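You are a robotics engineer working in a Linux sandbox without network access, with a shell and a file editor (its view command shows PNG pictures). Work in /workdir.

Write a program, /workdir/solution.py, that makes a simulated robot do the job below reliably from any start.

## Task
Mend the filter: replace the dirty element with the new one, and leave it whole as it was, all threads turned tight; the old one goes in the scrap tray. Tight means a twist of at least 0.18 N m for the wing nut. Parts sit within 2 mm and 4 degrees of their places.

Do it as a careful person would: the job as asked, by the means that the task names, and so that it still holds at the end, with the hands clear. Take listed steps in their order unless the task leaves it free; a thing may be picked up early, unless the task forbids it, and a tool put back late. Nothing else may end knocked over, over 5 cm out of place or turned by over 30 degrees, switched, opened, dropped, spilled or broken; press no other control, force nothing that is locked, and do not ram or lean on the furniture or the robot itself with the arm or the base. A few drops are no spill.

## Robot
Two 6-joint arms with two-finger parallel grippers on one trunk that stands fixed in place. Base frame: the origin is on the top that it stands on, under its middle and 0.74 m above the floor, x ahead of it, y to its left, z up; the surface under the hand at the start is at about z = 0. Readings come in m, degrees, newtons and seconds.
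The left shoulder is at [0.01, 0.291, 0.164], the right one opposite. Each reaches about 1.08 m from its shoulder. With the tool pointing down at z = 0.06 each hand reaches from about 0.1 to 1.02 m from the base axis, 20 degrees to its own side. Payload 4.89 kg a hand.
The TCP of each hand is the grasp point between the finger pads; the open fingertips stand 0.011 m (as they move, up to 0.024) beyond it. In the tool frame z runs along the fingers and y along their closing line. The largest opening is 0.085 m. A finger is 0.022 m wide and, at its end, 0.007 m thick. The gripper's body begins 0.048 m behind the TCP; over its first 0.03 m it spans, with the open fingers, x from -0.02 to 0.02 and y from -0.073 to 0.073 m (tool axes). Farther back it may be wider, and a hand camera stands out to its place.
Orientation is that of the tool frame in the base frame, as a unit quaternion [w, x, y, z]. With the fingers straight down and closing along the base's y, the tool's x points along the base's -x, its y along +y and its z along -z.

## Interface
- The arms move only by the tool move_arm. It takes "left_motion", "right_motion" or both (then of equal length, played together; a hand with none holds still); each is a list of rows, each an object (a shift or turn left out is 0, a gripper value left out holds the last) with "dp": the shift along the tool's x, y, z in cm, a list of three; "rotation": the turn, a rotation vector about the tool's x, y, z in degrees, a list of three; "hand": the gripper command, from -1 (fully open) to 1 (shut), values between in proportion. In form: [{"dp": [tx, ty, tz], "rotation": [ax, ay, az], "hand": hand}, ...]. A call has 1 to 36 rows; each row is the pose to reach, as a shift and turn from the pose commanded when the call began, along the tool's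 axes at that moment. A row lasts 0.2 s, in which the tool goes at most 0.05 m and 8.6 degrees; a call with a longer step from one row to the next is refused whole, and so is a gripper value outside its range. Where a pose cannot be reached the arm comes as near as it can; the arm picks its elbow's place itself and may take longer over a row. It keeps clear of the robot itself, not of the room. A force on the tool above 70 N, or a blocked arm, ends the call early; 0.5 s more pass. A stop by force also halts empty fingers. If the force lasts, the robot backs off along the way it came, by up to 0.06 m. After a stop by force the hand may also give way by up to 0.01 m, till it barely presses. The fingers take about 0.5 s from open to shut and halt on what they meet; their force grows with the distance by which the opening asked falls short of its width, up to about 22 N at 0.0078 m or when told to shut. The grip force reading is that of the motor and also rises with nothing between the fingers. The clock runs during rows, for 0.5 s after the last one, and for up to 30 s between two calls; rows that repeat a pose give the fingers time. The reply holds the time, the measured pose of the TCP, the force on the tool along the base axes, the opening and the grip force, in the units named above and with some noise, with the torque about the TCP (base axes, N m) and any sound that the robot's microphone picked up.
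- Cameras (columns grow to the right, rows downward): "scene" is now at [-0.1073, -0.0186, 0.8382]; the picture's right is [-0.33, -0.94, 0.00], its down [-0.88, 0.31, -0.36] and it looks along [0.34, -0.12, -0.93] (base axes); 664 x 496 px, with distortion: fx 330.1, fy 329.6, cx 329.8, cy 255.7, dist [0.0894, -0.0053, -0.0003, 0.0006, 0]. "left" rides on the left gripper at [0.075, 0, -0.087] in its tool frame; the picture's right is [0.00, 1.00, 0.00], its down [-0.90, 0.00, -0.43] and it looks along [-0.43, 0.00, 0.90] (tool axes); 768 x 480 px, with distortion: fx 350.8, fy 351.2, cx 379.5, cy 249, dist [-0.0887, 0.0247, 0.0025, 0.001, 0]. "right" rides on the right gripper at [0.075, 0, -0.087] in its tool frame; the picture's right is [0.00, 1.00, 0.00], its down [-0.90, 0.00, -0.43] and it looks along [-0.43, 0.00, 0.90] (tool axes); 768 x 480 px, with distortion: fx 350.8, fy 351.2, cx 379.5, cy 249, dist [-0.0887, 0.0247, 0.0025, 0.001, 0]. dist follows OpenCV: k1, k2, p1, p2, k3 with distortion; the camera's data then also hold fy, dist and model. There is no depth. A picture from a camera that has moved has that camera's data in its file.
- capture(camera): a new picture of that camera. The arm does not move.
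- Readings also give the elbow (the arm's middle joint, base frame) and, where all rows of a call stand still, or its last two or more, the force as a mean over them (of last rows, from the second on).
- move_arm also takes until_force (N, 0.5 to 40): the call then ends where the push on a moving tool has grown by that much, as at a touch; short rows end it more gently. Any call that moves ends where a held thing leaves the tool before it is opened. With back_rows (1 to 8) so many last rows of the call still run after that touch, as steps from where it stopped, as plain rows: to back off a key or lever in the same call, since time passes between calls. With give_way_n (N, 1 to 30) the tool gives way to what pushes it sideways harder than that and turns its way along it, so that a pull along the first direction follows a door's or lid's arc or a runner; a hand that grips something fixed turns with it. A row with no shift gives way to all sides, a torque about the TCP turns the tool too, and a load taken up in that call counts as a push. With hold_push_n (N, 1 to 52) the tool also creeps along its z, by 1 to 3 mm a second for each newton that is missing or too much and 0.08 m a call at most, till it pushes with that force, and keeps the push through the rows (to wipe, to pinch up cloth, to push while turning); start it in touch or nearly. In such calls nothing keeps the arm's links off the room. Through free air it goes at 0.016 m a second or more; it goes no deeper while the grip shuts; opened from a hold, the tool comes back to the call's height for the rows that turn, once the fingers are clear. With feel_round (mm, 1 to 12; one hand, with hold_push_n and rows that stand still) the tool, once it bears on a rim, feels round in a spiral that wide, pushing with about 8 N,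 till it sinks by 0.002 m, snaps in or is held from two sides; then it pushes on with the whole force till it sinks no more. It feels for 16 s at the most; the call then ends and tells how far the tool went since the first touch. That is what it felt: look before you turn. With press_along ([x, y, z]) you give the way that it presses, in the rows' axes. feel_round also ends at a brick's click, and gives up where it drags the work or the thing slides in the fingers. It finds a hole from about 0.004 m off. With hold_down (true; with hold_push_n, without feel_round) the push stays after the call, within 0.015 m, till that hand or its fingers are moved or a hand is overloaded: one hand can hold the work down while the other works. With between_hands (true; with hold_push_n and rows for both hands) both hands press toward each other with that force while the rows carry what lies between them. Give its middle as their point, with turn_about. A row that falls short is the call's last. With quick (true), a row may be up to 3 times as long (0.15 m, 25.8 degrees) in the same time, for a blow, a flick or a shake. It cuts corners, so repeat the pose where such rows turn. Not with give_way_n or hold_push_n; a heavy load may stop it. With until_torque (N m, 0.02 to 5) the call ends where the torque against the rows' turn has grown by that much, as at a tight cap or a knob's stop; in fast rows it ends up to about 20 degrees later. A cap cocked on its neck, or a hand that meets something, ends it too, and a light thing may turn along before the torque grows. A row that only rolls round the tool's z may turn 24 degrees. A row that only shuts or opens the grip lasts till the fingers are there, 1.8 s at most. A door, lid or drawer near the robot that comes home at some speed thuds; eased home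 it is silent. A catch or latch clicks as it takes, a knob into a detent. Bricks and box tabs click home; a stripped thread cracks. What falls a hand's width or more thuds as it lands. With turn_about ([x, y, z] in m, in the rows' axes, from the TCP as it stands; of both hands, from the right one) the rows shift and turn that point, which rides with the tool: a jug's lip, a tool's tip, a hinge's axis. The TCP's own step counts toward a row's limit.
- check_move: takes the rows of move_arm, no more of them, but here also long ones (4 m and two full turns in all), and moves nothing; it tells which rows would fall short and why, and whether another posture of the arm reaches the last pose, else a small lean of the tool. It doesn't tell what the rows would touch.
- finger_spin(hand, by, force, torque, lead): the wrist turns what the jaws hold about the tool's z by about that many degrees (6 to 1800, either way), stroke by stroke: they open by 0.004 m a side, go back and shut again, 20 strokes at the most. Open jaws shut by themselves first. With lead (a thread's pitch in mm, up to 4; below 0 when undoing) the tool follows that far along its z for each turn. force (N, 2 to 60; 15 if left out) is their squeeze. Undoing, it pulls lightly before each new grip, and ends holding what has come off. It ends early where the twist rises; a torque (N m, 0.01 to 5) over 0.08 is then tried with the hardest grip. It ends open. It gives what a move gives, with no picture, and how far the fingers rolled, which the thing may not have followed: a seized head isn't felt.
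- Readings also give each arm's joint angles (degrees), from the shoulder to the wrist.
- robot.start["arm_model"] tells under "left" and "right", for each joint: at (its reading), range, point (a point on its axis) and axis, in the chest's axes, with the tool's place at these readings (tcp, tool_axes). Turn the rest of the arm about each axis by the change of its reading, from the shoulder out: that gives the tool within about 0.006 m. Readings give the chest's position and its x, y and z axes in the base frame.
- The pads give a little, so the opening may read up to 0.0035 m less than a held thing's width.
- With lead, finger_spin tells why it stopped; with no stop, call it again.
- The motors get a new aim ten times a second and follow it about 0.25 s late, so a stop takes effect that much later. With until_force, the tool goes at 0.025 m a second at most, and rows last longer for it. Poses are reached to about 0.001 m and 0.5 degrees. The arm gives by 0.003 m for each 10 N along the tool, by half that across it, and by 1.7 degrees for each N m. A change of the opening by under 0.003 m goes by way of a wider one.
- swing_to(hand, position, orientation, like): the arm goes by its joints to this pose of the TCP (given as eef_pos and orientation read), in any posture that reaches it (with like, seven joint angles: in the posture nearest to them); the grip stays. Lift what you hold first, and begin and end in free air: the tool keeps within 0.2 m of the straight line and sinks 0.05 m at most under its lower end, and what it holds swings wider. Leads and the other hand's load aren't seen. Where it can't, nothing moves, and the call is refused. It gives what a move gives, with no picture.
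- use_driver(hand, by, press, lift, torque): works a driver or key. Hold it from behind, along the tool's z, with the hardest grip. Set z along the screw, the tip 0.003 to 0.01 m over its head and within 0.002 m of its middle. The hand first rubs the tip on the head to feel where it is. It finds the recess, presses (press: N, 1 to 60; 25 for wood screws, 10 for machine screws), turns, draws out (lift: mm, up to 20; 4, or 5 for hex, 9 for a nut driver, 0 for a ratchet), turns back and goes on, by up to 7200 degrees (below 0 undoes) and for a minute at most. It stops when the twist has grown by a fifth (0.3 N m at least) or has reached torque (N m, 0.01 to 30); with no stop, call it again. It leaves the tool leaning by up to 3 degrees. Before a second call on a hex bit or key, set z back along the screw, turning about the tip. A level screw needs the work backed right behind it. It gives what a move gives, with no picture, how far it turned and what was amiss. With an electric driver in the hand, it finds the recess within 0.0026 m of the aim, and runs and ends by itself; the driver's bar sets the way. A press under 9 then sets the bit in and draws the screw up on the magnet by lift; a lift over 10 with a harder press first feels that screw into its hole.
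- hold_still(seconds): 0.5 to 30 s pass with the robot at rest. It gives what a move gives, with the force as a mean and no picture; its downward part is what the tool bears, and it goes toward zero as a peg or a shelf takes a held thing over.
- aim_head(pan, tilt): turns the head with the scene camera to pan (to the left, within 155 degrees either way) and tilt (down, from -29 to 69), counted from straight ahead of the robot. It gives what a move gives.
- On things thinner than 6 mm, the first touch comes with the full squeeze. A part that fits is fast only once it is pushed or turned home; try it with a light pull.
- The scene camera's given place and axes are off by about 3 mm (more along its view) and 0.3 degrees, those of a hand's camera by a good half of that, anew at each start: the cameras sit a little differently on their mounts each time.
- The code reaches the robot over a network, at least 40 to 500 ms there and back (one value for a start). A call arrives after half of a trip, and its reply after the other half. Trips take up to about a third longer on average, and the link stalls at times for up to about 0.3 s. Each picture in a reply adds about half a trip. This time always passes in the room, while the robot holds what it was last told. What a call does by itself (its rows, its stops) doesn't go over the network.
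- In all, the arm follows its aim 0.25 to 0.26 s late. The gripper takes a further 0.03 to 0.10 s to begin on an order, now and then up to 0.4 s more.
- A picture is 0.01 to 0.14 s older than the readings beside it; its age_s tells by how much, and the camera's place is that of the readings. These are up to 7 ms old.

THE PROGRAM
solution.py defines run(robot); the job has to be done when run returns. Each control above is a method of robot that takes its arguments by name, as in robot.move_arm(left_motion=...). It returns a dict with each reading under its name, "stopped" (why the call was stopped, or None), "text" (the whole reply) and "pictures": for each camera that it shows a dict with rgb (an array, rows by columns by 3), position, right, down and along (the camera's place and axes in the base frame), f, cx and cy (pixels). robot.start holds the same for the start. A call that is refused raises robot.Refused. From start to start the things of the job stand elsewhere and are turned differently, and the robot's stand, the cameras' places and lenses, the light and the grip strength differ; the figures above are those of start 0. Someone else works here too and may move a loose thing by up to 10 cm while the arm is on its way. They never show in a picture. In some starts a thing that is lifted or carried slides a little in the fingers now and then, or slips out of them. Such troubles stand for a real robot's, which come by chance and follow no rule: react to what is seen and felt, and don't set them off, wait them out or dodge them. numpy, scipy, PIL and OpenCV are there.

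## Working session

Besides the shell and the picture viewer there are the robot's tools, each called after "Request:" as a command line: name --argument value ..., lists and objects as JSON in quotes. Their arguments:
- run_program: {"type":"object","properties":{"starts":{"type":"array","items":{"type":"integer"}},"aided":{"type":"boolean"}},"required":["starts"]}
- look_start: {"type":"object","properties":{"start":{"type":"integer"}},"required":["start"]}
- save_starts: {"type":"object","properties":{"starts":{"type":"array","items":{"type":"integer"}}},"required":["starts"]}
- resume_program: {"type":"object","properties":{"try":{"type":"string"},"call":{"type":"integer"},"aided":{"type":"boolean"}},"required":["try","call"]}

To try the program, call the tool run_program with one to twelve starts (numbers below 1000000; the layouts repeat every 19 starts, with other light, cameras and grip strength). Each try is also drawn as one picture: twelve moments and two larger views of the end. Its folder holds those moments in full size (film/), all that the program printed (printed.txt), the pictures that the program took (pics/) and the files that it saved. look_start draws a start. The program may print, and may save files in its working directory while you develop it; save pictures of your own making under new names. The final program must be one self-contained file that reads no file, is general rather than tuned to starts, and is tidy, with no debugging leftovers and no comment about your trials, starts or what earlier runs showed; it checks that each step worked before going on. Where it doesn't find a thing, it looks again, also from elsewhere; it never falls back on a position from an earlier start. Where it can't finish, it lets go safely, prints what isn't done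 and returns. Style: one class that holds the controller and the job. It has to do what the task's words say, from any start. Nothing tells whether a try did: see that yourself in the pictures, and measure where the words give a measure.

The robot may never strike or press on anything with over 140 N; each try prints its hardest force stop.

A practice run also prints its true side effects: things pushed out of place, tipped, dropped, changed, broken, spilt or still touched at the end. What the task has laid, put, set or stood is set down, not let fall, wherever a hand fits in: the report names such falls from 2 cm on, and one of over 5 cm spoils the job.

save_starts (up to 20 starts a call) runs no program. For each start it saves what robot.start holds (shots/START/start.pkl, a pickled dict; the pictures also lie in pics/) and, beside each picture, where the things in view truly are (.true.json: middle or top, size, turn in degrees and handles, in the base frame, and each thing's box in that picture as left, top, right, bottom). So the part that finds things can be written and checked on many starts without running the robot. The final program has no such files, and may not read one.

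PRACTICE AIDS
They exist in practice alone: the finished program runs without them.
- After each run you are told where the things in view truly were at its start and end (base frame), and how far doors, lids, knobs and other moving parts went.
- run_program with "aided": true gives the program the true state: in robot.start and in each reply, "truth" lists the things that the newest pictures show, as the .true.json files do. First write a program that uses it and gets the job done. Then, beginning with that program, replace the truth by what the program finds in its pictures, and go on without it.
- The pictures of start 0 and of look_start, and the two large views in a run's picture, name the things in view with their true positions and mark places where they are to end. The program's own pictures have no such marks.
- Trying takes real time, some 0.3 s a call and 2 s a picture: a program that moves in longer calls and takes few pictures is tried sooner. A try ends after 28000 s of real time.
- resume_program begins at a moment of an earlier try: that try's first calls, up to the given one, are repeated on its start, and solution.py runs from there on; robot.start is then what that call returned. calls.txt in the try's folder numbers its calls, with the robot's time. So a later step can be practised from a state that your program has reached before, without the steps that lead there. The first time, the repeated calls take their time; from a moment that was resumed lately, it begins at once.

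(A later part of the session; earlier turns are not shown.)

```bash
cd /workdir && ls && ls dev runs && wc -l job.py && sed -n 1,330p job.py
```

```text
__pycache__
dev
job.py
pics
runs
shots
solution.py
start0
tmp
dev:
build.sh
chroma.py
e1.py
e2.py
e3.py
e4.py
e5.py
e6.py
e7.py
ed.py
inj_slip.py
inj_topple.py
lib.py
mont.py
off.py
p1.py
sum.sh
t1.py
t2.py
t3.py
t4.py
t5.py
t6.py
t7.py
t8.py
vt.py
wrap.py
x1.py

runs:
002_start1
003_start1
004_start1
005_start1
006_start1
007_start0
007_start10
007_start12
007_start13
007_start14
007_start15
007_start16
007_start2
007_start3
007_start4
007_start7
007_start9
008_start12
009_start12
010_start0
010_start12
010_start3
010_start9
011_start0
011_start1
011_start10
011_start12
011_start13
011_start14
011_start15
011_start2
011_start3
011_start4
011_start7
011_start9
012_start0
013_start0
013_start1
013_start10
013_start12
013_start13
013_start14
013_start15
013_start2
013_start3
013_start4
013_start7
013_start9
014_start0
014_start1
014_start2
014_start4
966 job.py
"""Replace the element of the oil filter.

The right arm takes off the wing nut and the bowl and sets them aside, puts the old
element in the scrap tray, stacks the new element, the bowl and the nut on the stud
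and tightens the nut. The left arm keeps out of the way.
"""
from contextlib import suppress
from types import SimpleNamespace

import cv2
import numpy as np
from scipy.optimize import minimize
from scipy.spatial.transform import Rotation


class FilterChange:
    """The controller and the job, in metres, degrees and newtons.

    A place is (x, y, z, heading, tilt): the middle of a thing, the way it is turned
    about the vertical, and how far its top tilts that way. The hand's place is that of
    its grasp point; at heading and tilt 0 it points down and closes along y, with its
    camera toward -x.
    """

    X, Y, Z, HEADING, TILT = range(5)
    UP = np.array([0.0, 0.0, 1.0, 0.0, 0.0])

    OPEN = 0.085            # widest opening of the fingers
    LOOK = 0.145            # height of the hand for a close look
    CRUISE = 0.168          # height at which a held part clears the stud
    HIGH = 0.40             # height at which the hands clear everything
    ROOM = 0.016            # clearance beyond which more is no better
    TRIES = 8               # grips that one step of the job may take

    STUD_TIP = 0.102
    THREAD_START = 0.098    # height of the nut's foot where its thread takes
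    PITCH = 0.00125
    WING_GRIP = 0.026       # grasp point over the nut's middle, for turning it
    TIGHT = 0.27            # N m, half as much again as the task asks for

    def __init__(self, robot):
        self.robot = robot
        self.reading = robot.start
        self.camera_shift = np.zeros(3)
        self.table = None
        self.held = None
        self.hold = np.eye(4)
        self.held_width = 0.0
        self.doubted = np.zeros(2)

        wing = np.array([(x, y, z) for x in (-0.002, 0.002) for y, z in (
            (0.007, -0.008), (0.006, 0.001), (0.0135, 0.010), (0.017, 0.0115),
            (0.0205, 0.009), (0.021, 0.004), (0.016, -0.004))])
        hub = self.lathe((0.009, -0.011), (0.009, -0.008), (0.007, 0.001))
        cup = self.lathe((0.029, -0.03), (0.029, 0.021), (0.027, 0.0255),
                         (0.022, 0.028), (0.011, 0.03))
        drum = self.lathe((0.0225, -0.0225), (0.0225, 0.0225))
        self.nut = self.part("wing nut", [hub, wing, wing * (1, -1, 1)], 0.018, 0.090, 0.011)
        self.bowl = self.part("bowl", [cup], 0.058, 0.030, 0.016)
        self.old = self.part("old element", [drum], 0.045, 0.036, 0.0135)
        self.new = self.part("new element", [drum], 0.045, 0.036, 0.0135)
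        self.parts = [self.nut, self.bowl, self.old, self.new]

        self.tray = self.thing(
            "scrap tray", [self.block((-0.061, 0.061), (-0.051, 0.051), (-0.0125, 0.0125))],
            [self.solid((0.002, 0.055, 0.0125), x=x) for x in (-0.063, 0.063)]
            + [self.solid((0.065, 0.002, 0.0125), y=y) for y in (-0.053, 0.053)])
        self.leaflet = self.thing(
            "leaflet", [self.block((0,), (-0.21, 0.21), (-0.15, 0.15))
                        @ self.frame(tilt=28)[:3, :3].T],
            [self.solid((0.03, 0.21, 0.15), x=0.027, z=-0.014, tilt=28),
             self.solid((0.06, 0.21, 0.065), x=0.06, z=-0.07)])
        self.base = self.thing(
            "filter base", [self.block((-0.035, 0.035), (-0.06, 0.06), (-0.003, 0.003)),
                            self.lathe((0.036, 0.003), (0.034, 0.027)),
                            self.lathe((0.005, 0.027), (0.005, self.STUD_TIP))],
            [self.solid((0.035, 0.06, 0.007)), self.solid((0.06, 0.035, 0.012), z=0.015),
             self.solid((0.004, 0.004, 0.05), 0.004, z=0.05)])
        self.mast = self.thing(
            "mast", [self.block((-0.04, 0.078), (-0.027, 0.027), (0.09, 0.11)),
                     self.lathe((0.06, 0.0), (0.06, 0.03), (0.04, 0.09)),
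                     self.lathe((0.022, 0.1), (0.022, 0.2))]
            + [self.lathe((0.09, 0.0), (0.09, 0.1)) + (0.06, y, 0) for y in (-0.42, 0.42)],
            [self.solid((0.078, 0.027, 0.055), z=0.055), self.solid((0.06, 0.06, 0.03), 0.06),
             self.solid((0.022, 0.022, 0.8), 0.022)]
            + [self.solid((0.09, 0.09, 0.25), 0.09, x=0.06, y=y) for y in (-0.42, 0.42)])
        self.mast.place = np.zeros(5)
        self.wall = self.thing("wall", [self.block((0,), (0,), (0,))],
                               [self.solid((0.5, 2, 2), x=0.5)])
        self.things = self.parts + [self.tray, self.leaflet, self.base, self.mast, self.wall]

    # ------------------------------------------------------------------ the job

    def run(self):
        """Do the steps in order; where one fails, let go safely and say what is left."""
        steps = [("find the filter", self.prepare),
                 ("take the wing nut off", lambda: self.bring(self.nut, self.set_aside)),
                 ("take the bowl off", lambda: self.bring(self.bowl, self.set_aside)),
                 ("scrap the old element", lambda: self.bring(self.old, self.scrap)),
                 ("fit the new element", lambda: self.bring(self.new, self.fit_on)),
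                 ("fit the bowl", lambda: self.bring(self.bowl, self.fit_on)),
                 ("tighten the wing nut", lambda: self.bring(self.nut, self.screw_on)),
                 ("check the result", self.inspect)]
        try:
            while steps:
                steps[0][1]()
                steps.pop(0)
            print("The filter is mended.")
        except (RuntimeError, LookupError, self.robot.Refused) as error:
            print(f"Stopped: {error}. Not done: {', '.join(name for name, _ in steps)}.")
        self.withdraw()

    def prepare(self):
        """Clear the view, survey the table and measure the filter."""
        for arm in ("left", "right"):
            self.move([*self.hand(arm)[:2], self.HIGH, 0, 0], arm=arm)
        for x, y, heading in ((0.40, 0.80, 40), (0.0, 0.98, 95), (-0.38, 0.75, 150)):
            self.move([x, y, self.HIGH, heading, 0], arm="left")
        self.set_fingers(self.OPEN)
        survey = self.look_from_head(0)
        self.bowl.floor = self.bowl.seat
        for thing in (self.leaflet, self.tray, self.new, self.bowl):
            thing.place = next(self.leads(thing, survey), None)
        if not self.locate(self.bowl):
            raise RuntimeError("the filter is not in sight")
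        self.measure_filter()
        self.bowl.floor = 0.0
        for thing in self.parts + [self.tray, self.base]:
            if thing.place is not None:
                survey.wood |= ~self.uncovered(survey, thing.shape, self.frame(*thing.place))
        self.table = survey
        far_edge = max(x for x in np.arange(0.3, 1, 0.01) for y in (-0.4, 0.45) if self.is_table((x, y)))
        self.wall.place = np.array([far_edge - 0.02, 0, 0, 0, 0])

    def measure_filter(self):
        """Find the stud, and the hand camera's own offset, from two opposite views."""
        views, places = [], []
        for heading in (90, -90):
            self.travel([*self.bowl.place[:2], self.LOOK, heading, 0])
            views.append(self.look())
            blob = self.blob_at(self.bowl, views[-1], self.bowl.place)
            quality, place = self.fit(self.bowl, [blob], self.bowl.place, [self.X, self.Y])
            if quality < 0.8:
                raise RuntimeError("the bowl could not be measured")
            places.append(place)
        stud = np.mean(places, axis=0)[:2]
        self.camera_shift = views[0].pose[:3, :3].T @ (places[1] - places[0])[:3] / 2
        for part in (self.bowl, self.old, self.nut):
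            part.place = np.array([*stud, part.seat + part.half[2], 0, 0])
        self.base.place = np.array([*stud, 0.003, 0, 0])
        view = self.look()
        _, self.base.place = self.best_heading(self.base, self.base.place, view,
                                               self.colour(self.nut, view))

    def bring(self, part, deliver):
        """Fetch a part and deliver it, starting over whenever a check fails."""
        for _ in range(self.TRIES):
            if self.fetch(part) and deliver(part):
                return
        raise RuntimeError(f"the {part.name} could not be put in its place")

    def scrap(self, part):
        """Set the held part down in the middle of the tray and see that it stays there."""
        for _ in range(self.TRIES):
            if not self.locate(self.tray):
                raise RuntimeError("the scrap tray is not in sight")
            if not self.holding():
                return False
            goal = self.choose([self.put_down_place(self.tray.place, heading, 0)
                                for heading in self.headings()], self.held_width + 0.02)
            self.travel(goal + 0.035 * self.UP)
            if not self.holding():
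                return False
            if self.stays(self.tray):
                return self.put_down(goal) and self.is_scrapped()
        return False

    def is_scrapped(self):
        if not (self.locate(self.tray) and self.locate(self.old)):
            return False
        inside = self.apply(np.linalg.inv(self.frame(*self.tray.place)), self.old.place[:3])
        return bool(np.all(np.abs(inside) < self.tray.half + (-0.012, -0.012, 0.012)))

    def fit_on(self, part):
        """Lower the held part over the stud to its seat, and see that it sits there."""
        seat = np.array([*self.base.place[:2], part.seat + part.half[2], 0, 0])
        if not self.lower_over_stud(part, part.seat):
            return False
        self.release(seat)
        return self.is_seated(part)

    def is_seated(self, part):
        """Whether a part is on its seat; one that is not even upright on the stud is astray."""
        seat = np.array([*self.base.place[:2], part.seat + part.half[2], 0, 0])
        blob = self.blob_at(part, self.look_at(seat), seat)
        quality, place = self.fit(part, [blob], seat, [self.Z])
        gap = place[2] - seat[2]
        part.astray = quality < 0.75 or not -0.004 < gap < 0.012
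        if not part.astray:
            part.place = place
        return not part.astray and gap < 0.004

    def lower_over_stud(self, part, foot):
        """Bring the held part's foot down the stud to that height, feeling for the hole."""
        goal = self.choose([self.put_down_place(self.base.place, heading, 0, foot)
                            for heading in ([130] if part is self.nut else self.headings())],
                           self.held_width + 0.02)
        self.travel(goal + (self.STUD_TIP + 0.012 - foot) * self.UP)
        self.settle(goal + (self.STUD_TIP + 0.010 - foot) * self.UP)
        for feel in range(4):
            if not self.holding():
                return False
            self.move([*self.hand()[:2], goal[2] - 0.008, *goal[3:]], step=0.003, until_force=4)
            if not self.holding():
                return False
            if self.hand()[2] < goal[2] + 0.005 and (feel or part is not self.nut):
                return True
            self.call("move_arm", right_motion=[{}] * 2, hold_push_n=8, feel_round=4 + 2 * feel)
        self.set_aside(part)
        return False

    def inspect(self):
        if not self.is_scrapped():
            self.bring(self.old, self.scrap)
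        if not self.is_seated(self.bowl):
            raise RuntimeError("the bowl is not on its seat")

    def withdraw(self):
        """Put down whatever is held and lift the hand clear."""
        try:
            if self.held:
                self.set_aside(self.held)
            self.set_fingers(self.OPEN)
            self.move([*self.hand()[:2], self.HIGH, *self.hand()[3:]])
        except (RuntimeError, LookupError, self.robot.Refused) as error:
            print(f"The hand could not withdraw: {error}.")

    # ----------------------------------------------------------------- the thread

    def sees_nut_on_stud(self):
        """Whether the nut shows against the bowl; if so, note how its wings stand."""
        nut = self.nut
        height = self.THREAD_START + nut.half[2] if nut.astray else nut.place[2]
        place = np.array([*self.base.place[:2], height, 0, 0])
        view = self.look_at(place, self.headings(), beyond=0.065)
        cover, place = self.best_heading(nut, place, view, view.blue < 0.4)
        if cover > 0.5:
            nut.place, nut.astray = place, False
        return cover > 0.5

    def unscrew(self):
        """Turn the nut off in strokes; return whether it ends loose in the fingers."""
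        for _ in range(24):
            stroke = self.grip_wings(undo=True)
            if not stroke:
                break
            self.turn_nut(stroke)
            if not self.is_fast():
                self.take_hold(self.nut, self.hand() + (0, 0, -self.WING_GRIP, 90, 0))
                return True
        return False

    def screw_on(self, nut):
        """Start the held nut on its thread and turn it down until it is tight."""
        if not self.lower_over_stud(nut, self.THREAD_START):
            return False
        self.twist(-180, hold_push_n=4)
        if not self.holding():
            return False
        if not self.is_fast():
            self.set_aside(nut)
            return False
        self.held = None
        nut.place = np.array([*self.base.place[:2], self.THREAD_START + nut.half[2] - self.PITCH / 2,
                              self.hand()[self.HEADING] + 90, 0])
        tight = self.tighten()
        self.release(nut.place)
        return tight and self.nut_gap() < 0.002

    def tighten(self):
        """Run the nut down and draw it tight in small turns; return whether it got tight."""
        for _ in range(24):
            stroke = self.grip_wings(undo=False)
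            if not stroke:
                break
            slack = self.read_twist()
            pace = 20 if self.nut_gap() > 0.002 else 8
            if not self.turn_nut(stroke, pace=pace, until_torque=0.1):
                continue
            while self.hand()[self.HEADING] > -85:
                missing = self.TIGHT - (self.read_twist() - slack)
                if missing <= 0:
                    return True
                if self.turn_nut(-np.clip(missing / 0.02, 1.5, 8)):
                    return False
        return False

    def nut_gap(self):
        return self.nut.place[2] - self.nut.half[2] - self.nut.seat

    def grip_wings(self, undo):
        """Grip the nut's wings at the start of the wrist's range; return the stroke ahead."""
        wings = self.nut.place[self.HEADING] + 90
        start = (wings + 70) % 180 - 70 if undo else 150 - (150 - wings) % 180
        goal = np.array([*self.nut.place[:2], self.nut.place[2] + self.WING_GRIP, start, 0])
        self.set_fingers(0.055)
        if np.linalg.norm(self.hand()[:3] - goal[:3]) > 0.008:
            self.travel(goal + 0.015 * self.UP)
            self.move(goal, step=0.003, until_force=5)
        if abs(start - self.hand()[self.HEADING]) > 1:
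            self.twist(start - self.hand()[self.HEADING])
        for _ in range(4):
            self.settle(goal)
            width = self.set_fingers(0)
            if 0.002 < width < 0.007:
                return (130 if undo else -50) - start
            self.set_fingers(0.055)
            goal += (0.001 if width > 0.002 else -0.0015) * self.UP
        return 0

    def turn_nut(self, angle, **options):
        """Turn the gripped nut along its thread and keep count; return any stop."""
        before = self.hand()
        stop = self.twist(angle, angle * self.PITCH / 360, **options)
        turned = (self.hand() - before)[self.HEADING]
        if abs(turned) > 170:       # half a turn swings the hand to the far side of the stud
            axis = (before + self.hand())[:2] / 2
            self.nut.place[:2] = self.base.place[:2] = (self.base.place[:2] + axis) / 2
        self.nut.place[self.HEADING] = self.hand()[self.HEADING] + 90
        self.nut.place[2] = np.clip(self.nut.place[2] + turned * self.PITCH / 360,
```

```bash
cd /workdir && sed -n 330,680p job.py
```

```text
        self.nut.place[2] = np.clip(self.nut.place[2] + turned * self.PITCH / 360,
                                    self.nut.seat + self.nut.half[2],
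                                    self.THREAD_START + self.nut.half[2])
        return stop

    def is_fast(self):
        """Pull lightly: a nut that is off its thread comes up with the hand."""
        stop = self.move(self.hand() + 0.007 * self.UP, step=0.001, until_force=3)
        return bool(stop) and "left the tool" not in stop

    def read_twist(self):
        """The torque with which the nut resists tightening, as a mean of several readings."""
        readings = []
        for _ in range(5):
            self.call("hold_still", seconds=0.5)
            readings.append(self.reading["right_ft_torque"][2])
        return np.mean(readings)

    # ------------------------------------------------------ picking and placing

    def fetch(self, part):
        """Grip a part upright from above; one that has fallen over is set right instead."""
        if self.held:
            self.set_aside(self.held)
        if part is self.nut and (part.astray or self.is_on_stud(part)):
            if self.sees_nut_on_stud():
                return self.unscrew()
            part.astray = True
        elif part.astray:
            self.is_seated(part)
        if (part.astray or not self.is_on_stud(part)) and not self.locate(part):
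            raise RuntimeError(f"the {part.name} is not in sight")
        if part.place[self.TILT]:
            self.set_right(part)
            return False
        across = self.wrap(part.place[self.HEADING] + np.array([90, 270]))
        grips = [np.array([*part.place[:2], part.place[2] + part.grip + 0.004, heading, 0])
                 for heading in (across if part is self.nut else self.headings())]
        return self.pick(part, grips, part.width, part.width + (0.02 if part is self.old else 0))

    def set_right(self, part):
        """Stand a toppled part up or, where there is no room for that, lay it in the open."""
        facing, tilt = part.place[3:]
        grips = []
        for turn, lean in ((180, -15), (0, 45), (180, -30), (0, 60), (180, 0), (0, 30),
                           (0, 0), (90, 0), (270, 0)):
            along, back = (0, 0.019) if turn % 180 else (0.6 * part.grip, 0.004)
            point = self.apply(self.frame(*part.place), (0, 0, along))
            grip = np.array([*point, self.wrap(facing + turn), lean])
            grip[:3] = self.apply(self.frame(*grip), (0, 0, back))
            lack = max(0, 0.002 - self.lowest(grip, part.width))
            grip[:3] = self.apply(self.frame(*grip[:4]), (lack * np.tan(np.radians(lean / 2)), 0, lack))
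            grips.append(grip)
        if self.pick(part, grips, 2 * min(part.half[1:]) - 0.004, 2 * max(part.half[1:]) + 0.006):
            heading, lean = self.hand()[3:]
            upright = np.clip(lean - tilt * np.cos(np.radians(heading - facing)), -30, 60)
            self.set_aside(part, heading + 180 - facing, upright)
        part.astray = True

    def pick(self, part, grips, least, most):
        """Go down on a part by touch, watching that it stays, and grip it at such a width."""
        opening = min(least + 0.03 if least == most else most + 0.02, self.OPEN)
        goal = self.choose(grips, opening, part)
        watch = not self.is_on_stud(part) and np.abs(part.place[:2] - self.doubted).max() > 0.003
        self.set_fingers(opening)
        top = self.outline(part)[:, 2].max()
        above = goal + max(0, top + 0.008 - self.lowest(goal, 0)) * self.UP
        self.travel(above)
        if not watch or self.stays(part):
            self.settle(above)
            blocked = self.move(goal, step=0.004, until_force=5)
            if not blocked and (not watch or self.stays(part)):
                self.settle(goal)
                if least - 0.004 < self.set_fingers(0) < most + 0.004:
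                    self.take_hold(part, part.place)
                    return True
                self.set_fingers(opening)
                blocked = True
            part.astray = part.astray or bool(blocked)
        self.move(above)
        return False

    def take_hold(self, part, place):
        self.held, self.held_width = part, self.reading["right_gripper_width"]
        self.hold = np.linalg.inv(self.frame(*self.hand())) @ self.frame(*place)
        self.hold[1, 3] = 0
        part.astray = False

    def holding(self):
        """Whether the part is still in the fingers; one that is gone is marked astray."""
        if self.held and self.reading["right_finger_force"] < 5:
            self.call("hold_still", seconds=1.5)
        thinnest = 0.002 if self.held is self.nut else 0.015
        if self.held and self.reading["right_gripper_width"] < thinnest:
            self.held.place[:2] = self.hand()[:2]
            self.held.place[2] = self.held.half[2]
            self.held.astray, self.held = True, None
        return self.held is not None

    def set_aside(self, part, heading=None, tilt=0):
        """Set the held part down on a free patch of the table."""
        tried = []
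        for _ in range(3):
            self.rise(self.CRUISE)
            if not self.holding():
                return False
            goal = self.choose([self.put_down_place(spot, turn, tilt) for spot in self.free_spots(tried)
                                for turn in self.headings(heading)], self.held_width + 0.02)
            self.travel(goal + 0.065 * self.UP)
            if self.holding() and self.put_down(goal):
                return True
            tried.append(goal[:2])
        return False

    def free_spots(self, tried):
        """Spots of bare table, best first: roomy ones near the filter."""
        spots = np.array([(x, y, 0.015) for x in np.arange(0.14, 0.5, 0.03)
                          for y in np.arange(-0.33, 0.4, 0.03) if self.is_table((x, y))])
        room = self.distances(spots)
        for spot in tried:
            room = np.minimum(room, np.linalg.norm(spots[:, :2] - spot, axis=1) - 0.06)
        way = np.linalg.norm(spots[:, :2] - self.base.place[:2], axis=1)
        return spots[np.argsort(0.1 * way - np.minimum(room, 0.08))[:40]]

    def put_down_place(self, spot, heading, tilt, floor=0.0):
        """The hand's place that has the held part over a spot with its foot at that height."""
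        pose = self.frame(0, 0, 0, heading, tilt) @ self.hold
        foot = self.apply(pose, np.vstack(self.held.shape))[:, 2].min()
        return np.array([*(spot[:2] - pose[:2, 3]), floor - foot, heading, tilt])

    def put_down(self, goal):
        """Lower the held part until it bears, and let go if that is on the table or tray."""
        self.move(goal + 0.015 * self.UP, step=0.005, until_force=4)
        if self.hand()[2] < goal[2] + 0.018 and self.holding():
            self.move(goal - 0.01 * self.UP, step=0.002, until_force=3)
        if not self.holding() or self.hand()[2] > goal[2] + 0.018:
            return False
        middle = (self.frame(*self.hand()) @ self.hold)[:2, 3]
        self.release(np.array([*middle, self.held.half[2], self.hand()[self.HEADING] + 90, 0]))
        return True

    def release(self, place):
        if self.held:
            self.held.place, self.held = place, None
        self.set_fingers(min(self.reading["right_gripper_width"] + 0.02, self.OPEN))
        self.rise(self.LOOK)

    def is_table(self, place):
        """Whether the survey showed table top at a place, or only things of the job."""
        if self.table is None:
            return bool(-0.05 < place[0] < 0.75 and -0.55 < place[1] < 0.65)
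        u, v = self.project(self.table, [[*place[:2], 0.0]])[0].astype(int).clip(0)
        return np.count_nonzero(self.table.wood[v - 4:v + 5, u - 4:u + 5]) > 50

    def is_on_stud(self, part):
        return (part.place is not None and part.place[2] > part.seat
                and np.linalg.norm(part.place[:2] - self.base.place[:2]) < 0.015)

    # ------------------------------------------------------------------- seeing

    def locate(self, thing):
        """Find a thing's place from close above, searching for it if need be."""
        for guess in self.search(thing):
            with suppress(LookupError):
                quality, place = self.examine(thing, guess)
                if quality > 0.6:
                    thing.place = place
                    return True
        return False

    def examine(self, thing, guess):
        """Follow a guess until the thing is right under the hand; return (quality, place)."""
        for _ in range(3):
            view = self.look_at(guess)
            quality, place = max(self.sightings(thing, view), default=(0, guess), key=lambda one: (
                one[0] - 2 * np.linalg.norm(one[1][:2] - guess[:2])))
            if np.linalg.norm(place[:2] - guess[:2]) < 0.02:
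                unsure = thing.astray or quality < (0.75 if thing is self.nut else 0.85)
                if quality and unsure and thing in (self.nut, self.bowl, self.new):
                    return self.study(thing, view, place)
                return quality, place
            guess = place
        return 0, guess

    def search(self, thing):
        """Yield places worth a close look: the last known one, then any seen from afar."""
        if thing.place is not None:
            yield thing.place.copy()
        for x, y in ((0.26, 0.05), (0.26, -0.2), (0.26, 0.3), (0.1, 0.22), (0.45, 0.0)):
            self.travel(self.choose([np.array([x, y, 0.33, heading, 0])
                                     for heading in (0, 45, 90)], self.OPEN))
            yield from self.leads(thing, self.look())
        for pan in (0, -25, 25):
            yield from self.leads(thing, self.look_from_head(pan))

    def leads(self, thing, view):
        return iter([place for _, place in self.sightings(thing, view)[:3]])

    def sightings(self, thing, view):
        """List (quality, place) for the blobs that could be the thing, best first."""
        found = []
        for blob in self.blobs(thing, view):
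            place = np.array([*self.ground(view, blob.middle, thing.floor + thing.half[2]), 0, 0])
            if not self.is_table(place) or abs(place[1]) > 0.55:
                continue
            size = self.paint(view, thing.shape, self.frame(*place)).sum()
            if 0.15 * size < blob.score.clip(0).sum() and blob.area < 4 * size:
                found.append(self.fit_upright(thing, [blob], place))
        return sorted((one for one in found if one[0] > 0.25), key=lambda one: -one[0])

    def fit_upright(self, thing, blobs, place):
        place = np.array([*place[:2], thing.floor + thing.half[2], 0, 0])
        if thing in (self.bowl, self.old, self.new):
            return self.fit(thing, blobs, place, [self.X, self.Y])
        return max((self.fit(thing, blobs, place + (0, 0, 0, heading, 0), [self.X, self.Y, self.HEADING])
                    for heading in (-60, 0, 60)), key=lambda one: one[0])

    def study(self, part, view, place):
        """Tell from two sides whether a part stands, lies or hangs askew, and where."""
        other = self.look_at(place, self.headings(self.hand()[self.HEADING] + 180)[:-6])
        blobs = [self.blob_at(part, one, place) for one in (view, other)]
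        fits = [self.fit_upright(part, blobs, place)]
        for heading in range(0, 360, 45):
            lying = np.array([*place[:2], part.width / 2, heading, 90])
            fits.append(self.fit(part, blobs, lying, [self.X, self.Y, self.HEADING]))
        if part is self.bowl:
            upturned = np.array([*place[:2], part.half[2], 180, 180])
            fits.append(self.fit(part, blobs, upturned, [self.X, self.Y]))
        quality, place = max(fits, key=lambda one: one[0])
        if part is not self.nut and self.base.place is not None:
            starts = [np.array([*place[:3], heading, tilt])
                      for heading in range(0, 360, 90) for tilt in (20, 70)]
            if np.linalg.norm(place[:2] - self.base.place[:2]) < 0.06:
                starts += [np.array([*self.base.place[:2], part.seat + part.half[2] + 0.01, heading, 10])
                           for heading in range(0, 360, 90)]
            free = max((self.fit(part, blobs, start, range(5)) for start in starts),
                       key=lambda one: one[0])
            if free[0] > quality + 0.05:
                quality, place = free
        axis = self.frame(*place)[:3, 2]
        if part is self.new and axis[2] < 0:
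            axis = -axis
        tilt = np.degrees(np.arccos(np.clip(axis[2], -1, 1)))
        if tilt < 8:
            place[self.TILT] = 0
        elif tilt < 179:
            place[3:] = np.degrees(np.arctan2(axis[1], axis[0])), tilt
        return quality, place

    def stays(self, thing):
        """Whether a new picture still shows the thing where it is believed to be."""
        blob = self.blob_at(thing, self.look(), thing.place)
        quality, place = self.fit(thing, [blob], thing.place, [self.X, self.Y])
        within = 0.012 if thing in (self.tray, self.old) else 0.005
        if quality > 0.3 and np.linalg.norm(place[:2] - thing.place[:2]) < within:
            return True
        self.doubted = thing.place[:2].copy()
        return False

    def best_heading(self, thing, place, view, score):
        """Turn a place until the thing covers the highest mean score; return both."""
        places = [np.array([*place[:3], heading, 0]) for heading in range(0, 180, 3)]
        return max(((score[self.paint(view, thing.shape, self.frame(*place)) > 0].mean(), place)
                    for place in places), key=lambda one: one[0])

    def look_at(self, place, headings=None, beyond=0.0):
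        """Take a picture with the hand over a place, or so far beyond it."""
        if not self.held:
            self.set_fingers(self.OPEN)
        height = self.CRUISE if self.held else self.LOOK
        self.travel(self.choose([
            np.array([*self.apply(self.frame(*place[:2], height, heading), (beyond, 0, 0)), heading, 0])
            for heading in headings or self.headings(0)], self.OPEN))
        return self.look()

    def look_from_head(self, pan):
        self.travel([0.52, -0.32, self.HIGH, 0, 0])
        self.call("aim_head", pan=pan, tilt=66)
        return self.look("scene")

    def look(self, camera="right"):
        """Take a picture and express its colours relative to those of the table top."""
        picture = self.robot.capture(camera=camera)["pictures"][camera]
        focal = np.array([picture["f"], picture["fy"]])
        centre = np.array([picture["cx"], picture["cy"]])
        lens = np.array([[focal[0], 0, centre[0]], [0, focal[1], centre[1]], [0, 0, 1]])
        rgb, known = (cv2.undistort(image, lens, np.array(picture["dist"], float)) for image in
                      (picture["rgb"], np.full(picture["rgb"].shape[:2], 255, np.uint8)))
        r, g, b = np.log(cv2.GaussianBlur(rgb.astype(np.float32), (0, 0), 0.8) + 4).transpose(2, 0, 1)
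        wood = (abs(r - b - 0.55) < 0.3) & (abs(r + b - 2 * g + 0.1) < 0.25) & (g > np.log(50))
        if not wood.any():
            raise RuntimeError("the table is not in sight")
        red, blue, light = (one - np.median(one[wood]) for one in (r - g, b - g, g))
        pose = np.eye(4)
        pose[:3] = np.array([picture[key] for key in ("right", "down", "along", "position")]).T
        if camera == "right":
            pose[:3, 3] += pose[:3, :3] @ self.camera_shift
        view = SimpleNamespace(red=red, blue=blue, light=light, known=known == 255, pose=pose,
                               wood=(abs(red) < 0.1) & (abs(blue) < 0.1), focal=focal,
                               centre=centre, to_camera=np.linalg.inv(pose))
        hand = self.frame(*self.hand())
        view.known &= self.uncovered(view, self.fingers(self.reading["right_gripper_width"]), hand)
        if self.held:
            view.known &= self.uncovered(view, self.held.shape, hand @ self.hold)
        return view

    def colour(self, thing, view):
        """How much each pixel looks like the thing, from -1 to 1."""
        red, blue, light = view.red, view.blue, view.light
        if thing is self.bowl:
            tests = [(blue - 0.29) / 0.06, (0.05 - red) / 0.05]
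        elif thing is self.new:
            tests = [(-blue - 0.2) / 0.08, (0.35 - red) / 0.08]
        elif thing is self.old:
            shade, dull = -light - red, (0.15 - red) / 0.05
            pale = np.minimum((shade - 0.3) / 0.15, 0)
            broad = cv2.morphologyEx(shade, cv2.MORPH_OPEN, self.disc(view, 0.014))
            in_tray = np.any([blob.inside for blob in self.blobs(self.tray, view)], axis=0)
            tests = [np.where(in_tray, np.maximum(dull, pale),
                              np.minimum(dull, pale + np.maximum((broad - 0.7) / 0.2, 0)))]
        elif thing is self.nut:
            tests = [(blue - red - 0.17) / 0.08]
        elif thing is self.tray:
            tests = [(red - 0.35) / 0.1]
        else:
            tests = [(blue - 0.11) / 0.04, (light + 0.05) / 0.1]
        return np.clip(np.min(tests, axis=0), -1, 1)

    def blobs(self, thing, view):
        """Yield the patches of the thing's colour, leaving out others that share it."""
        others = [self.mast, self.leaflet]
        if thing is self.nut:
            others += [self.base, self.bowl]
        if thing is self.old:
            others += [self.new, self.bowl]
        known = view.known.copy()
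        for other in others:
            if other is not thing and other is not self.held and other.place is not None:
                known &= self.uncovered(view, other.shape, self.frame(*other.place))
        score = self.colour(thing, view) * known
        mask = cv2.morphologyEx((score > 0).astype(np.uint8), cv2.MORPH_OPEN, np.ones((2, 2), np.uint8))
        mask = cv2.morphologyEx(mask, cv2.MORPH_CLOSE, self.disc(view, 0.008))
        for contour in cv2.findContours(mask, cv2.RETR_EXTERNAL, cv2.CHAIN_APPROX_SIMPLE)[0]:
            hull = cv2.convexHull(contour)
            moments = cv2.moments(hull)
            if moments["m00"] > 15:
                inside = cv2.fillConvexPoly(np.zeros_like(mask), hull, 1) > 0
                yield SimpleNamespace(
                    view=view, area=moments["m00"], inside=inside,
                    middle=np.array([moments["m10"], moments["m01"]]) / moments["m00"],
                    score=np.where(inside, np.maximum(score, 0), np.minimum(score, 0)))
```

```bash
cd /workdir && sed -n 680,1000p job.py
```

```text
                    score=np.where(inside, np.maximum(score, 0), np.minimum(score, 0)))

    def blob_at(self, thing, view, place):
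        """The blob that overlaps most with the thing at that place, if any."""
        shown = self.paint(view, thing.shape, self.frame(*place)) > 0
        return max(self.blobs(thing, view), key=lambda blob: blob.score[shown].clip(0).sum(),
                   default=None)

    def fit(self, thing, blobs, place, free):
        """Vary the free numbers of a place until the thing's outline matches the blobs.

        Returns the overlap, from 0 to 1, and the place.
        """
        place, free = np.array(place, float), list(free)
        if any(blob is None for blob in blobs):
            return 0.0, place
        total = sum(blob.score.clip(0).sum() for blob in blobs) + 1
        steps = np.eye(5)[free] * (*[0.2 * thing.half.max()] * 3, 15, 10)

        def misfit(change):
            pose, hits, misses = self.frame(*place + change @ steps), 0, 0
            for blob in blobs:
                shown = self.paint(blob.view, thing.shape, pose)
                x, y, w, h = cv2.boundingRect(shown)
                covered = blob.score[y:y + h, x:x + w][shown[y:y + h, x:x + w] > 0]
                hits += covered[covered > 0].sum()
                misses += 0.02 * covered.size - covered[covered < 0].sum()
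            return -hits / (total + misses)

        for size in (1, 0.3):
            simplex = size * np.vstack([np.zeros(len(free)), np.eye(len(free))])
            best = minimize(misfit, simplex[0], method="Nelder-Mead",
                            options={"initial_simplex": simplex, "xatol": 0.02, "fatol": 1e-3})
            place = place + best.x @ steps
        return -best.fun, place

    def paint(self, view, shape, pose):
        """The pixels that a shape covers in a view."""
        canvas = np.zeros(view.light.shape, np.uint8)
        for piece in shape:
            points = self.apply(pose, piece)
            points = points[self.apply(view.to_camera, points)[:, 2] > 0.005]
            if len(points):
                pixels = np.int32(16 * self.project(view, points))
                cv2.fillConvexPoly(canvas, cv2.convexHull(pixels), 1, shift=4)
        return canvas

    def uncovered(self, view, shape, pose):
        return cv2.dilate(self.paint(view, shape, pose), np.ones((9, 9), np.uint8)) == 0

    @staticmethod
    def disc(view, diameter):
        """A round mask that is about so wide on the table."""
        size = 1 + 2 * int(diameter / 2 * view.focal[0] / view.pose[2, 3])
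        return cv2.getStructuringElement(cv2.MORPH_ELLIPSE, (size, size))

    def project(self, view, points):
        seen = self.apply(view.to_camera, points)
        return seen[:, :2] / seen[:, 2:] * view.focal + view.centre

    @staticmethod
    def ground(view, pixel, height):
        """The point at that height which a pixel shows."""
        ray = view.pose[:3, :3] @ np.append((pixel - view.centre) / view.focal, 1)
        return view.pose[:3, 3] + ray * (height - view.pose[2, 3]) / min(ray[2], -1e-6)

    # ----------------------------------------------------------------- planning

    def choose(self, places, opening, ignore=None):
        """The first of the hand's places with most room that the arm can reach."""
        points = self.hand_points(opening)
        rooms = np.minimum([self.clearance(place, points, ignore) for place in places], self.ROOM)
        refused = []
        for index in np.argsort(-np.round(rooms / 0.002), kind="stable"):
            place = places[index]
            if rooms[index] < -0.003 or refused.count(place[self.HEADING]) > 3:
                continue
            legs = [self.hand(), *self.route(place)]
            path = [point for a, b in zip(legs, legs[1:]) for point in np.linspace(a, b, 5)[1:]]
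            if "every row is in reach" in self.robot.check_move(right_motion=self.rows(path))["text"]:
                return place
            refused.append(place[self.HEADING])
        raise LookupError("the hand has no room to reach in")

    def route(self, goal):
        """Up, across and down, at the least height that has room all the way."""
        start, goal = self.hand(), np.array(goal, float)
        points = self.hand_points(self.reading["right_gripper_width"])
        if self.held:
            points = np.vstack([points, self.apply(self.hold, np.vstack(self.held.shape))])
        near = np.linalg.norm(goal[:2] - start[:2]) < 0.01 and np.abs(goal - start)[3:].max() < 5
        if near:
            return [goal]
        detour = (start + goal) / 2
        detour[0] = max(detour[0], 0.22)
        options = []
        for height in np.arange(self.CRUISE if self.held else self.LOOK, self.HIGH + 0.03, 0.04):
            for corners in ([start, goal], [start, detour, goal]):
                corners = [corner + max(0, height - corner[2]) * self.UP for corner in corners]
                room = min(self.clearance(place, points) for a, b in zip(corners, corners[1:])
                           for place in np.linspace(a, b, 12))
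                if room > 0.008:
                    return corners + [goal]
                options.append((room, corners + [goal]))
        return max(options, key=lambda option: option[0])[1]

    def clearance(self, place, points, ignore=None):
        """The least distance from the hand and wrist at a place to anything around."""
        pose = self.frame(*place)
        points = self.apply(pose, points)
        room = self.distances(points, ignore).min() if points[:, 2].min() > -0.001 else -1
        wrist = self.apply(pose, (0, 0, 0.242))
        reach = wrist[:2] - (0.06, -0.42)
        bearing = np.arctan2(reach[1], reach[0]) - np.arcsin(0.134 / max(np.linalg.norm(reach), 0.134))
        left = np.array([-np.sin(bearing), np.cos(bearing), 0])
        outward = np.cross(left, pose[:3, 2])
        bend = wrist - 0.1 * outward / np.linalg.norm(outward)
        joints = np.array([wrist, bend, bend - 0.127 * left])
        return min(room, self.distances(joints, self.mast).min() - 0.065, joints[:, 2].min() - 0.065)

    def distances(self, points, ignore=None):
        """The signed distance from each point to the nearest thing that is not held."""
        nearest = np.full(len(points), np.inf)
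        for thing in self.things:
            if thing.place is None or thing is ignore or thing is self.held:
                continue
            local = self.apply(np.linalg.inv(self.frame(*thing.place)), points)
            for to_solid, half, rounding in thing.solids:
                x, y, z = (np.abs(self.apply(to_solid, local)) - half + (rounding, rounding, 0)).T
                side = np.hypot(x.clip(0), y.clip(0)) + np.maximum(x, y).clip(None, 0) - rounding
                nearest = np.minimum(nearest, np.hypot(side.clip(0), z.clip(0))
                                     + np.maximum(side, z).clip(None, 0))
        return nearest

    def fingers(self, opening):
        """The fingers as convex pieces in the hand's frame."""
        tip, y = 0.013 * (opening / self.OPEN) ** 2 - 0.024, opening / 2
        pad = np.vstack([self.block((-0.011, 0.011), (y, y + 0.007), (tip,)),
                         self.block((-0.011, 0.011), (y, y + 0.014), (tip + 0.014, tip + 0.04))])
        link = np.vstack([self.block((-0.016, 0.016), (y + 0.002, y + 0.02), (tip + 0.04,)),
                          self.block((-0.02, 0.02), (0.008, 0.073), (0.065, 0.078))])
        return [piece * (1, side, 1) for piece in (pad, link) for side in (1, -1)]

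    def hand_points(self, opening):
        """Points spread over the fingers, the camera and the gripper's body."""
        camera = self.block((-0.098, -0.03), (-0.025, 0.025), (0.078, 0.125))
        body = self.lathe(*[(0.042, z) for z in np.linspace(0.075, 0.2, 5)])[::4]
        points = [body]
        for piece in self.fingers(opening) + [camera]:
            first, second = np.triu_indices(len(piece))
            points.append((piece[first] + piece[second]) / 2)
        return np.unique(np.vstack(points).round(4), axis=0)

    def lowest(self, place, opening):
        return self.apply(self.frame(*place), np.vstack(self.fingers(opening)))[:, 2].min()

    def outline(self, thing):
        return self.apply(self.frame(*thing.place), np.vstack(thing.shape))

    def headings(self, wanted=None):
        """The headings that the wrist can take, nearest to the wanted or present one first."""
        wanted = self.hand()[self.HEADING] if wanted is None else self.wrap(wanted)
        return sorted(range(-90, 196, 15), key=lambda heading: abs(heading - wanted))

    # ------------------------------------------------------------------- moving

    def travel(self, goal):
        for place in self.route(goal):
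            if np.abs((place - self.hand()) / (0.002, 0.002, 0.002, 1, 1)).max() > 1:
                stop = self.move(place)
                if stop and "left the tool" not in stop:
                    raise RuntimeError(f"the arm was {stop}")
                if stop:
                    return

    def rise(self, height):
        hand = self.hand()
        if hand[2] < height - 0.002:
            self.move([*hand[:2], height, *hand[3:]])

    def settle(self, goal):
        """Take out what is left of the last move's error."""
        for _ in range(2):
            if np.abs((goal - self.hand()) / (0.0006, 0.0006, 0.0006, 1, 1)).max() > 1:
                self.move(goal, step=0.004)

    def move(self, goal, step=0.04, arm="right", **options):
        """Move a hand straight to a place; return why it stopped short, if it did."""
        start, goal, loaded = self.hand(arm), np.array(goal, float), bool(self.held)
        change = np.abs(goal - start)
        count = int(max(np.linalg.norm(change[:3]) / step, change[3:].sum() / 8)) + 1
        calls = int(max(count / 35, change[3:].sum() / 160)) + 1
        for path in np.array_split(np.linspace(start, goal, count + 1)[1:], calls):
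            rows = self.rows([*path, path[-1]], arm)
            stop = self.call("move_arm", **{f"{arm}_motion": rows}, **options)
            if stop and "left the tool" in stop and self.holding() == loaded:
                return self.move(goal, step, arm, **options)
            if stop:
                return stop
        return None

    def twist(self, angle, rise=0.0, pace=22.5, **options):
        """Turn the upright hand about its own axis, anticlockwise as seen from above."""
        shares = np.linspace(0, 1, int(abs(angle) / pace) + 2)[1:]
        rows = [{"dp": [0, 0, float(-100 * rise * share)], "rotation": [0, 0, float(-angle * share)]}
                for share in shares]
        return self.call("move_arm", right_motion=rows, **options)

    def set_fingers(self, opening):
        """Open or shut the fingers; return the opening that they reach."""
        if opening == 0 or abs(self.reading["right_gripper_width"] - opening) > 0.002:
            self.call("move_arm", right_motion=[{"hand": float(1 - 2 * opening / self.OPEN)}])
        return self.reading["right_gripper_width"]

    def rows(self, places, arm="right"):
        """Places as rows of a motion, which count along the tool's own axes."""
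        to_hand, flip = np.linalg.inv(self.hand_pose(arm)), np.array([-1, 1, -1])
        steps = [to_hand @ self.frame(*place) for place in places]
        return [{"dp": (100 * flip * step[:3, 3]).tolist(),
                 "rotation": (flip * Rotation.from_matrix(step[:3, :3]).as_rotvec(degrees=True)).tolist()}
                for step in steps]

    def call(self, control, **arguments):
        self.reading = getattr(self.robot, control)(**arguments)
        return self.reading["stopped"]

    def hand_pose(self, arm="right"):
        w, *xyz = self.reading[f"{arm}_orientation"]
        pose = np.eye(4)
        pose[:3, :3] = Rotation.from_quat([*xyz, w]).as_matrix() * (-1, 1, -1)
        pose[:3, 3] = self.reading[f"{arm}_eef_pos"]
        return pose

    def hand(self, arm="right"):
        """The measured place of a hand."""
        pose = self.hand_pose(arm)
        heading, tilt = np.degrees(np.arctan2([-pose[0, 1], -pose[2, 0]], [pose[1, 1], pose[2, 2]]))
        return np.array([*pose[:3, 3], self.wrap(heading), tilt])

    # ----------------------------------------------------------------- geometry

    def part(self, name, shape, width, seat, grip):
        """A loose part: its width in the fingers, its foot's height on the filter, and
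        the point along its axis where it is gripped."""
        part = self.thing(name, shape, [])
        radius = part.half[1]
        part.solids = [self.solid((radius, radius, part.half[2]), radius)]
        part.width, part.seat, part.grip = width, seat, grip
        return part

    @staticmethod
    def thing(name, shape, solids):
        """A thing: convex pieces to see it by and solids to keep clear of, about its middle."""
        return SimpleNamespace(name=name, shape=shape, solids=solids, place=None, floor=0.0,
                               half=np.ptp(np.vstack(shape), axis=0) / 2, astray=False)

    def solid(self, half, rounding=0.0, **place):
        """A box with rounded upright edges."""
        return np.linalg.inv(self.frame(**place)), np.array(half), rounding

    @staticmethod
    def frame(x=0.0, y=0.0, z=0.0, heading=0.0, tilt=0.0):
        (ch, ct), (sh, st) = np.cos(np.radians([heading, tilt])), np.sin(np.radians([heading, tilt]))
        return np.array([[ch * ct, -sh, ch * st, x], [sh * ct, ch, sh * st, y],
                         [-st, 0, ct, z], [0, 0, 0, 1]])

    @staticmethod
    def apply(pose, points):
        return np.asarray(points) @ pose[:3, :3].T + pose[:3, 3]

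    @staticmethod
    def lathe(*profile):
        angles = np.linspace(0, 2 * np.pi, 32, endpoint=False)
        return np.array([(r * np.cos(a), r * np.sin(a), z) for r, z in profile for a in angles])

    @staticmethod
    def block(xs, ys, zs):
        return np.array([(x, y, z) for x in xs for y in ys for z in zs], float)

    @staticmethod
    def wrap(heading):
        """A heading within the range of the wrist."""
        return (heading + 125) % 360 - 125


def run(robot):
    FilterChange(robot).run()
```

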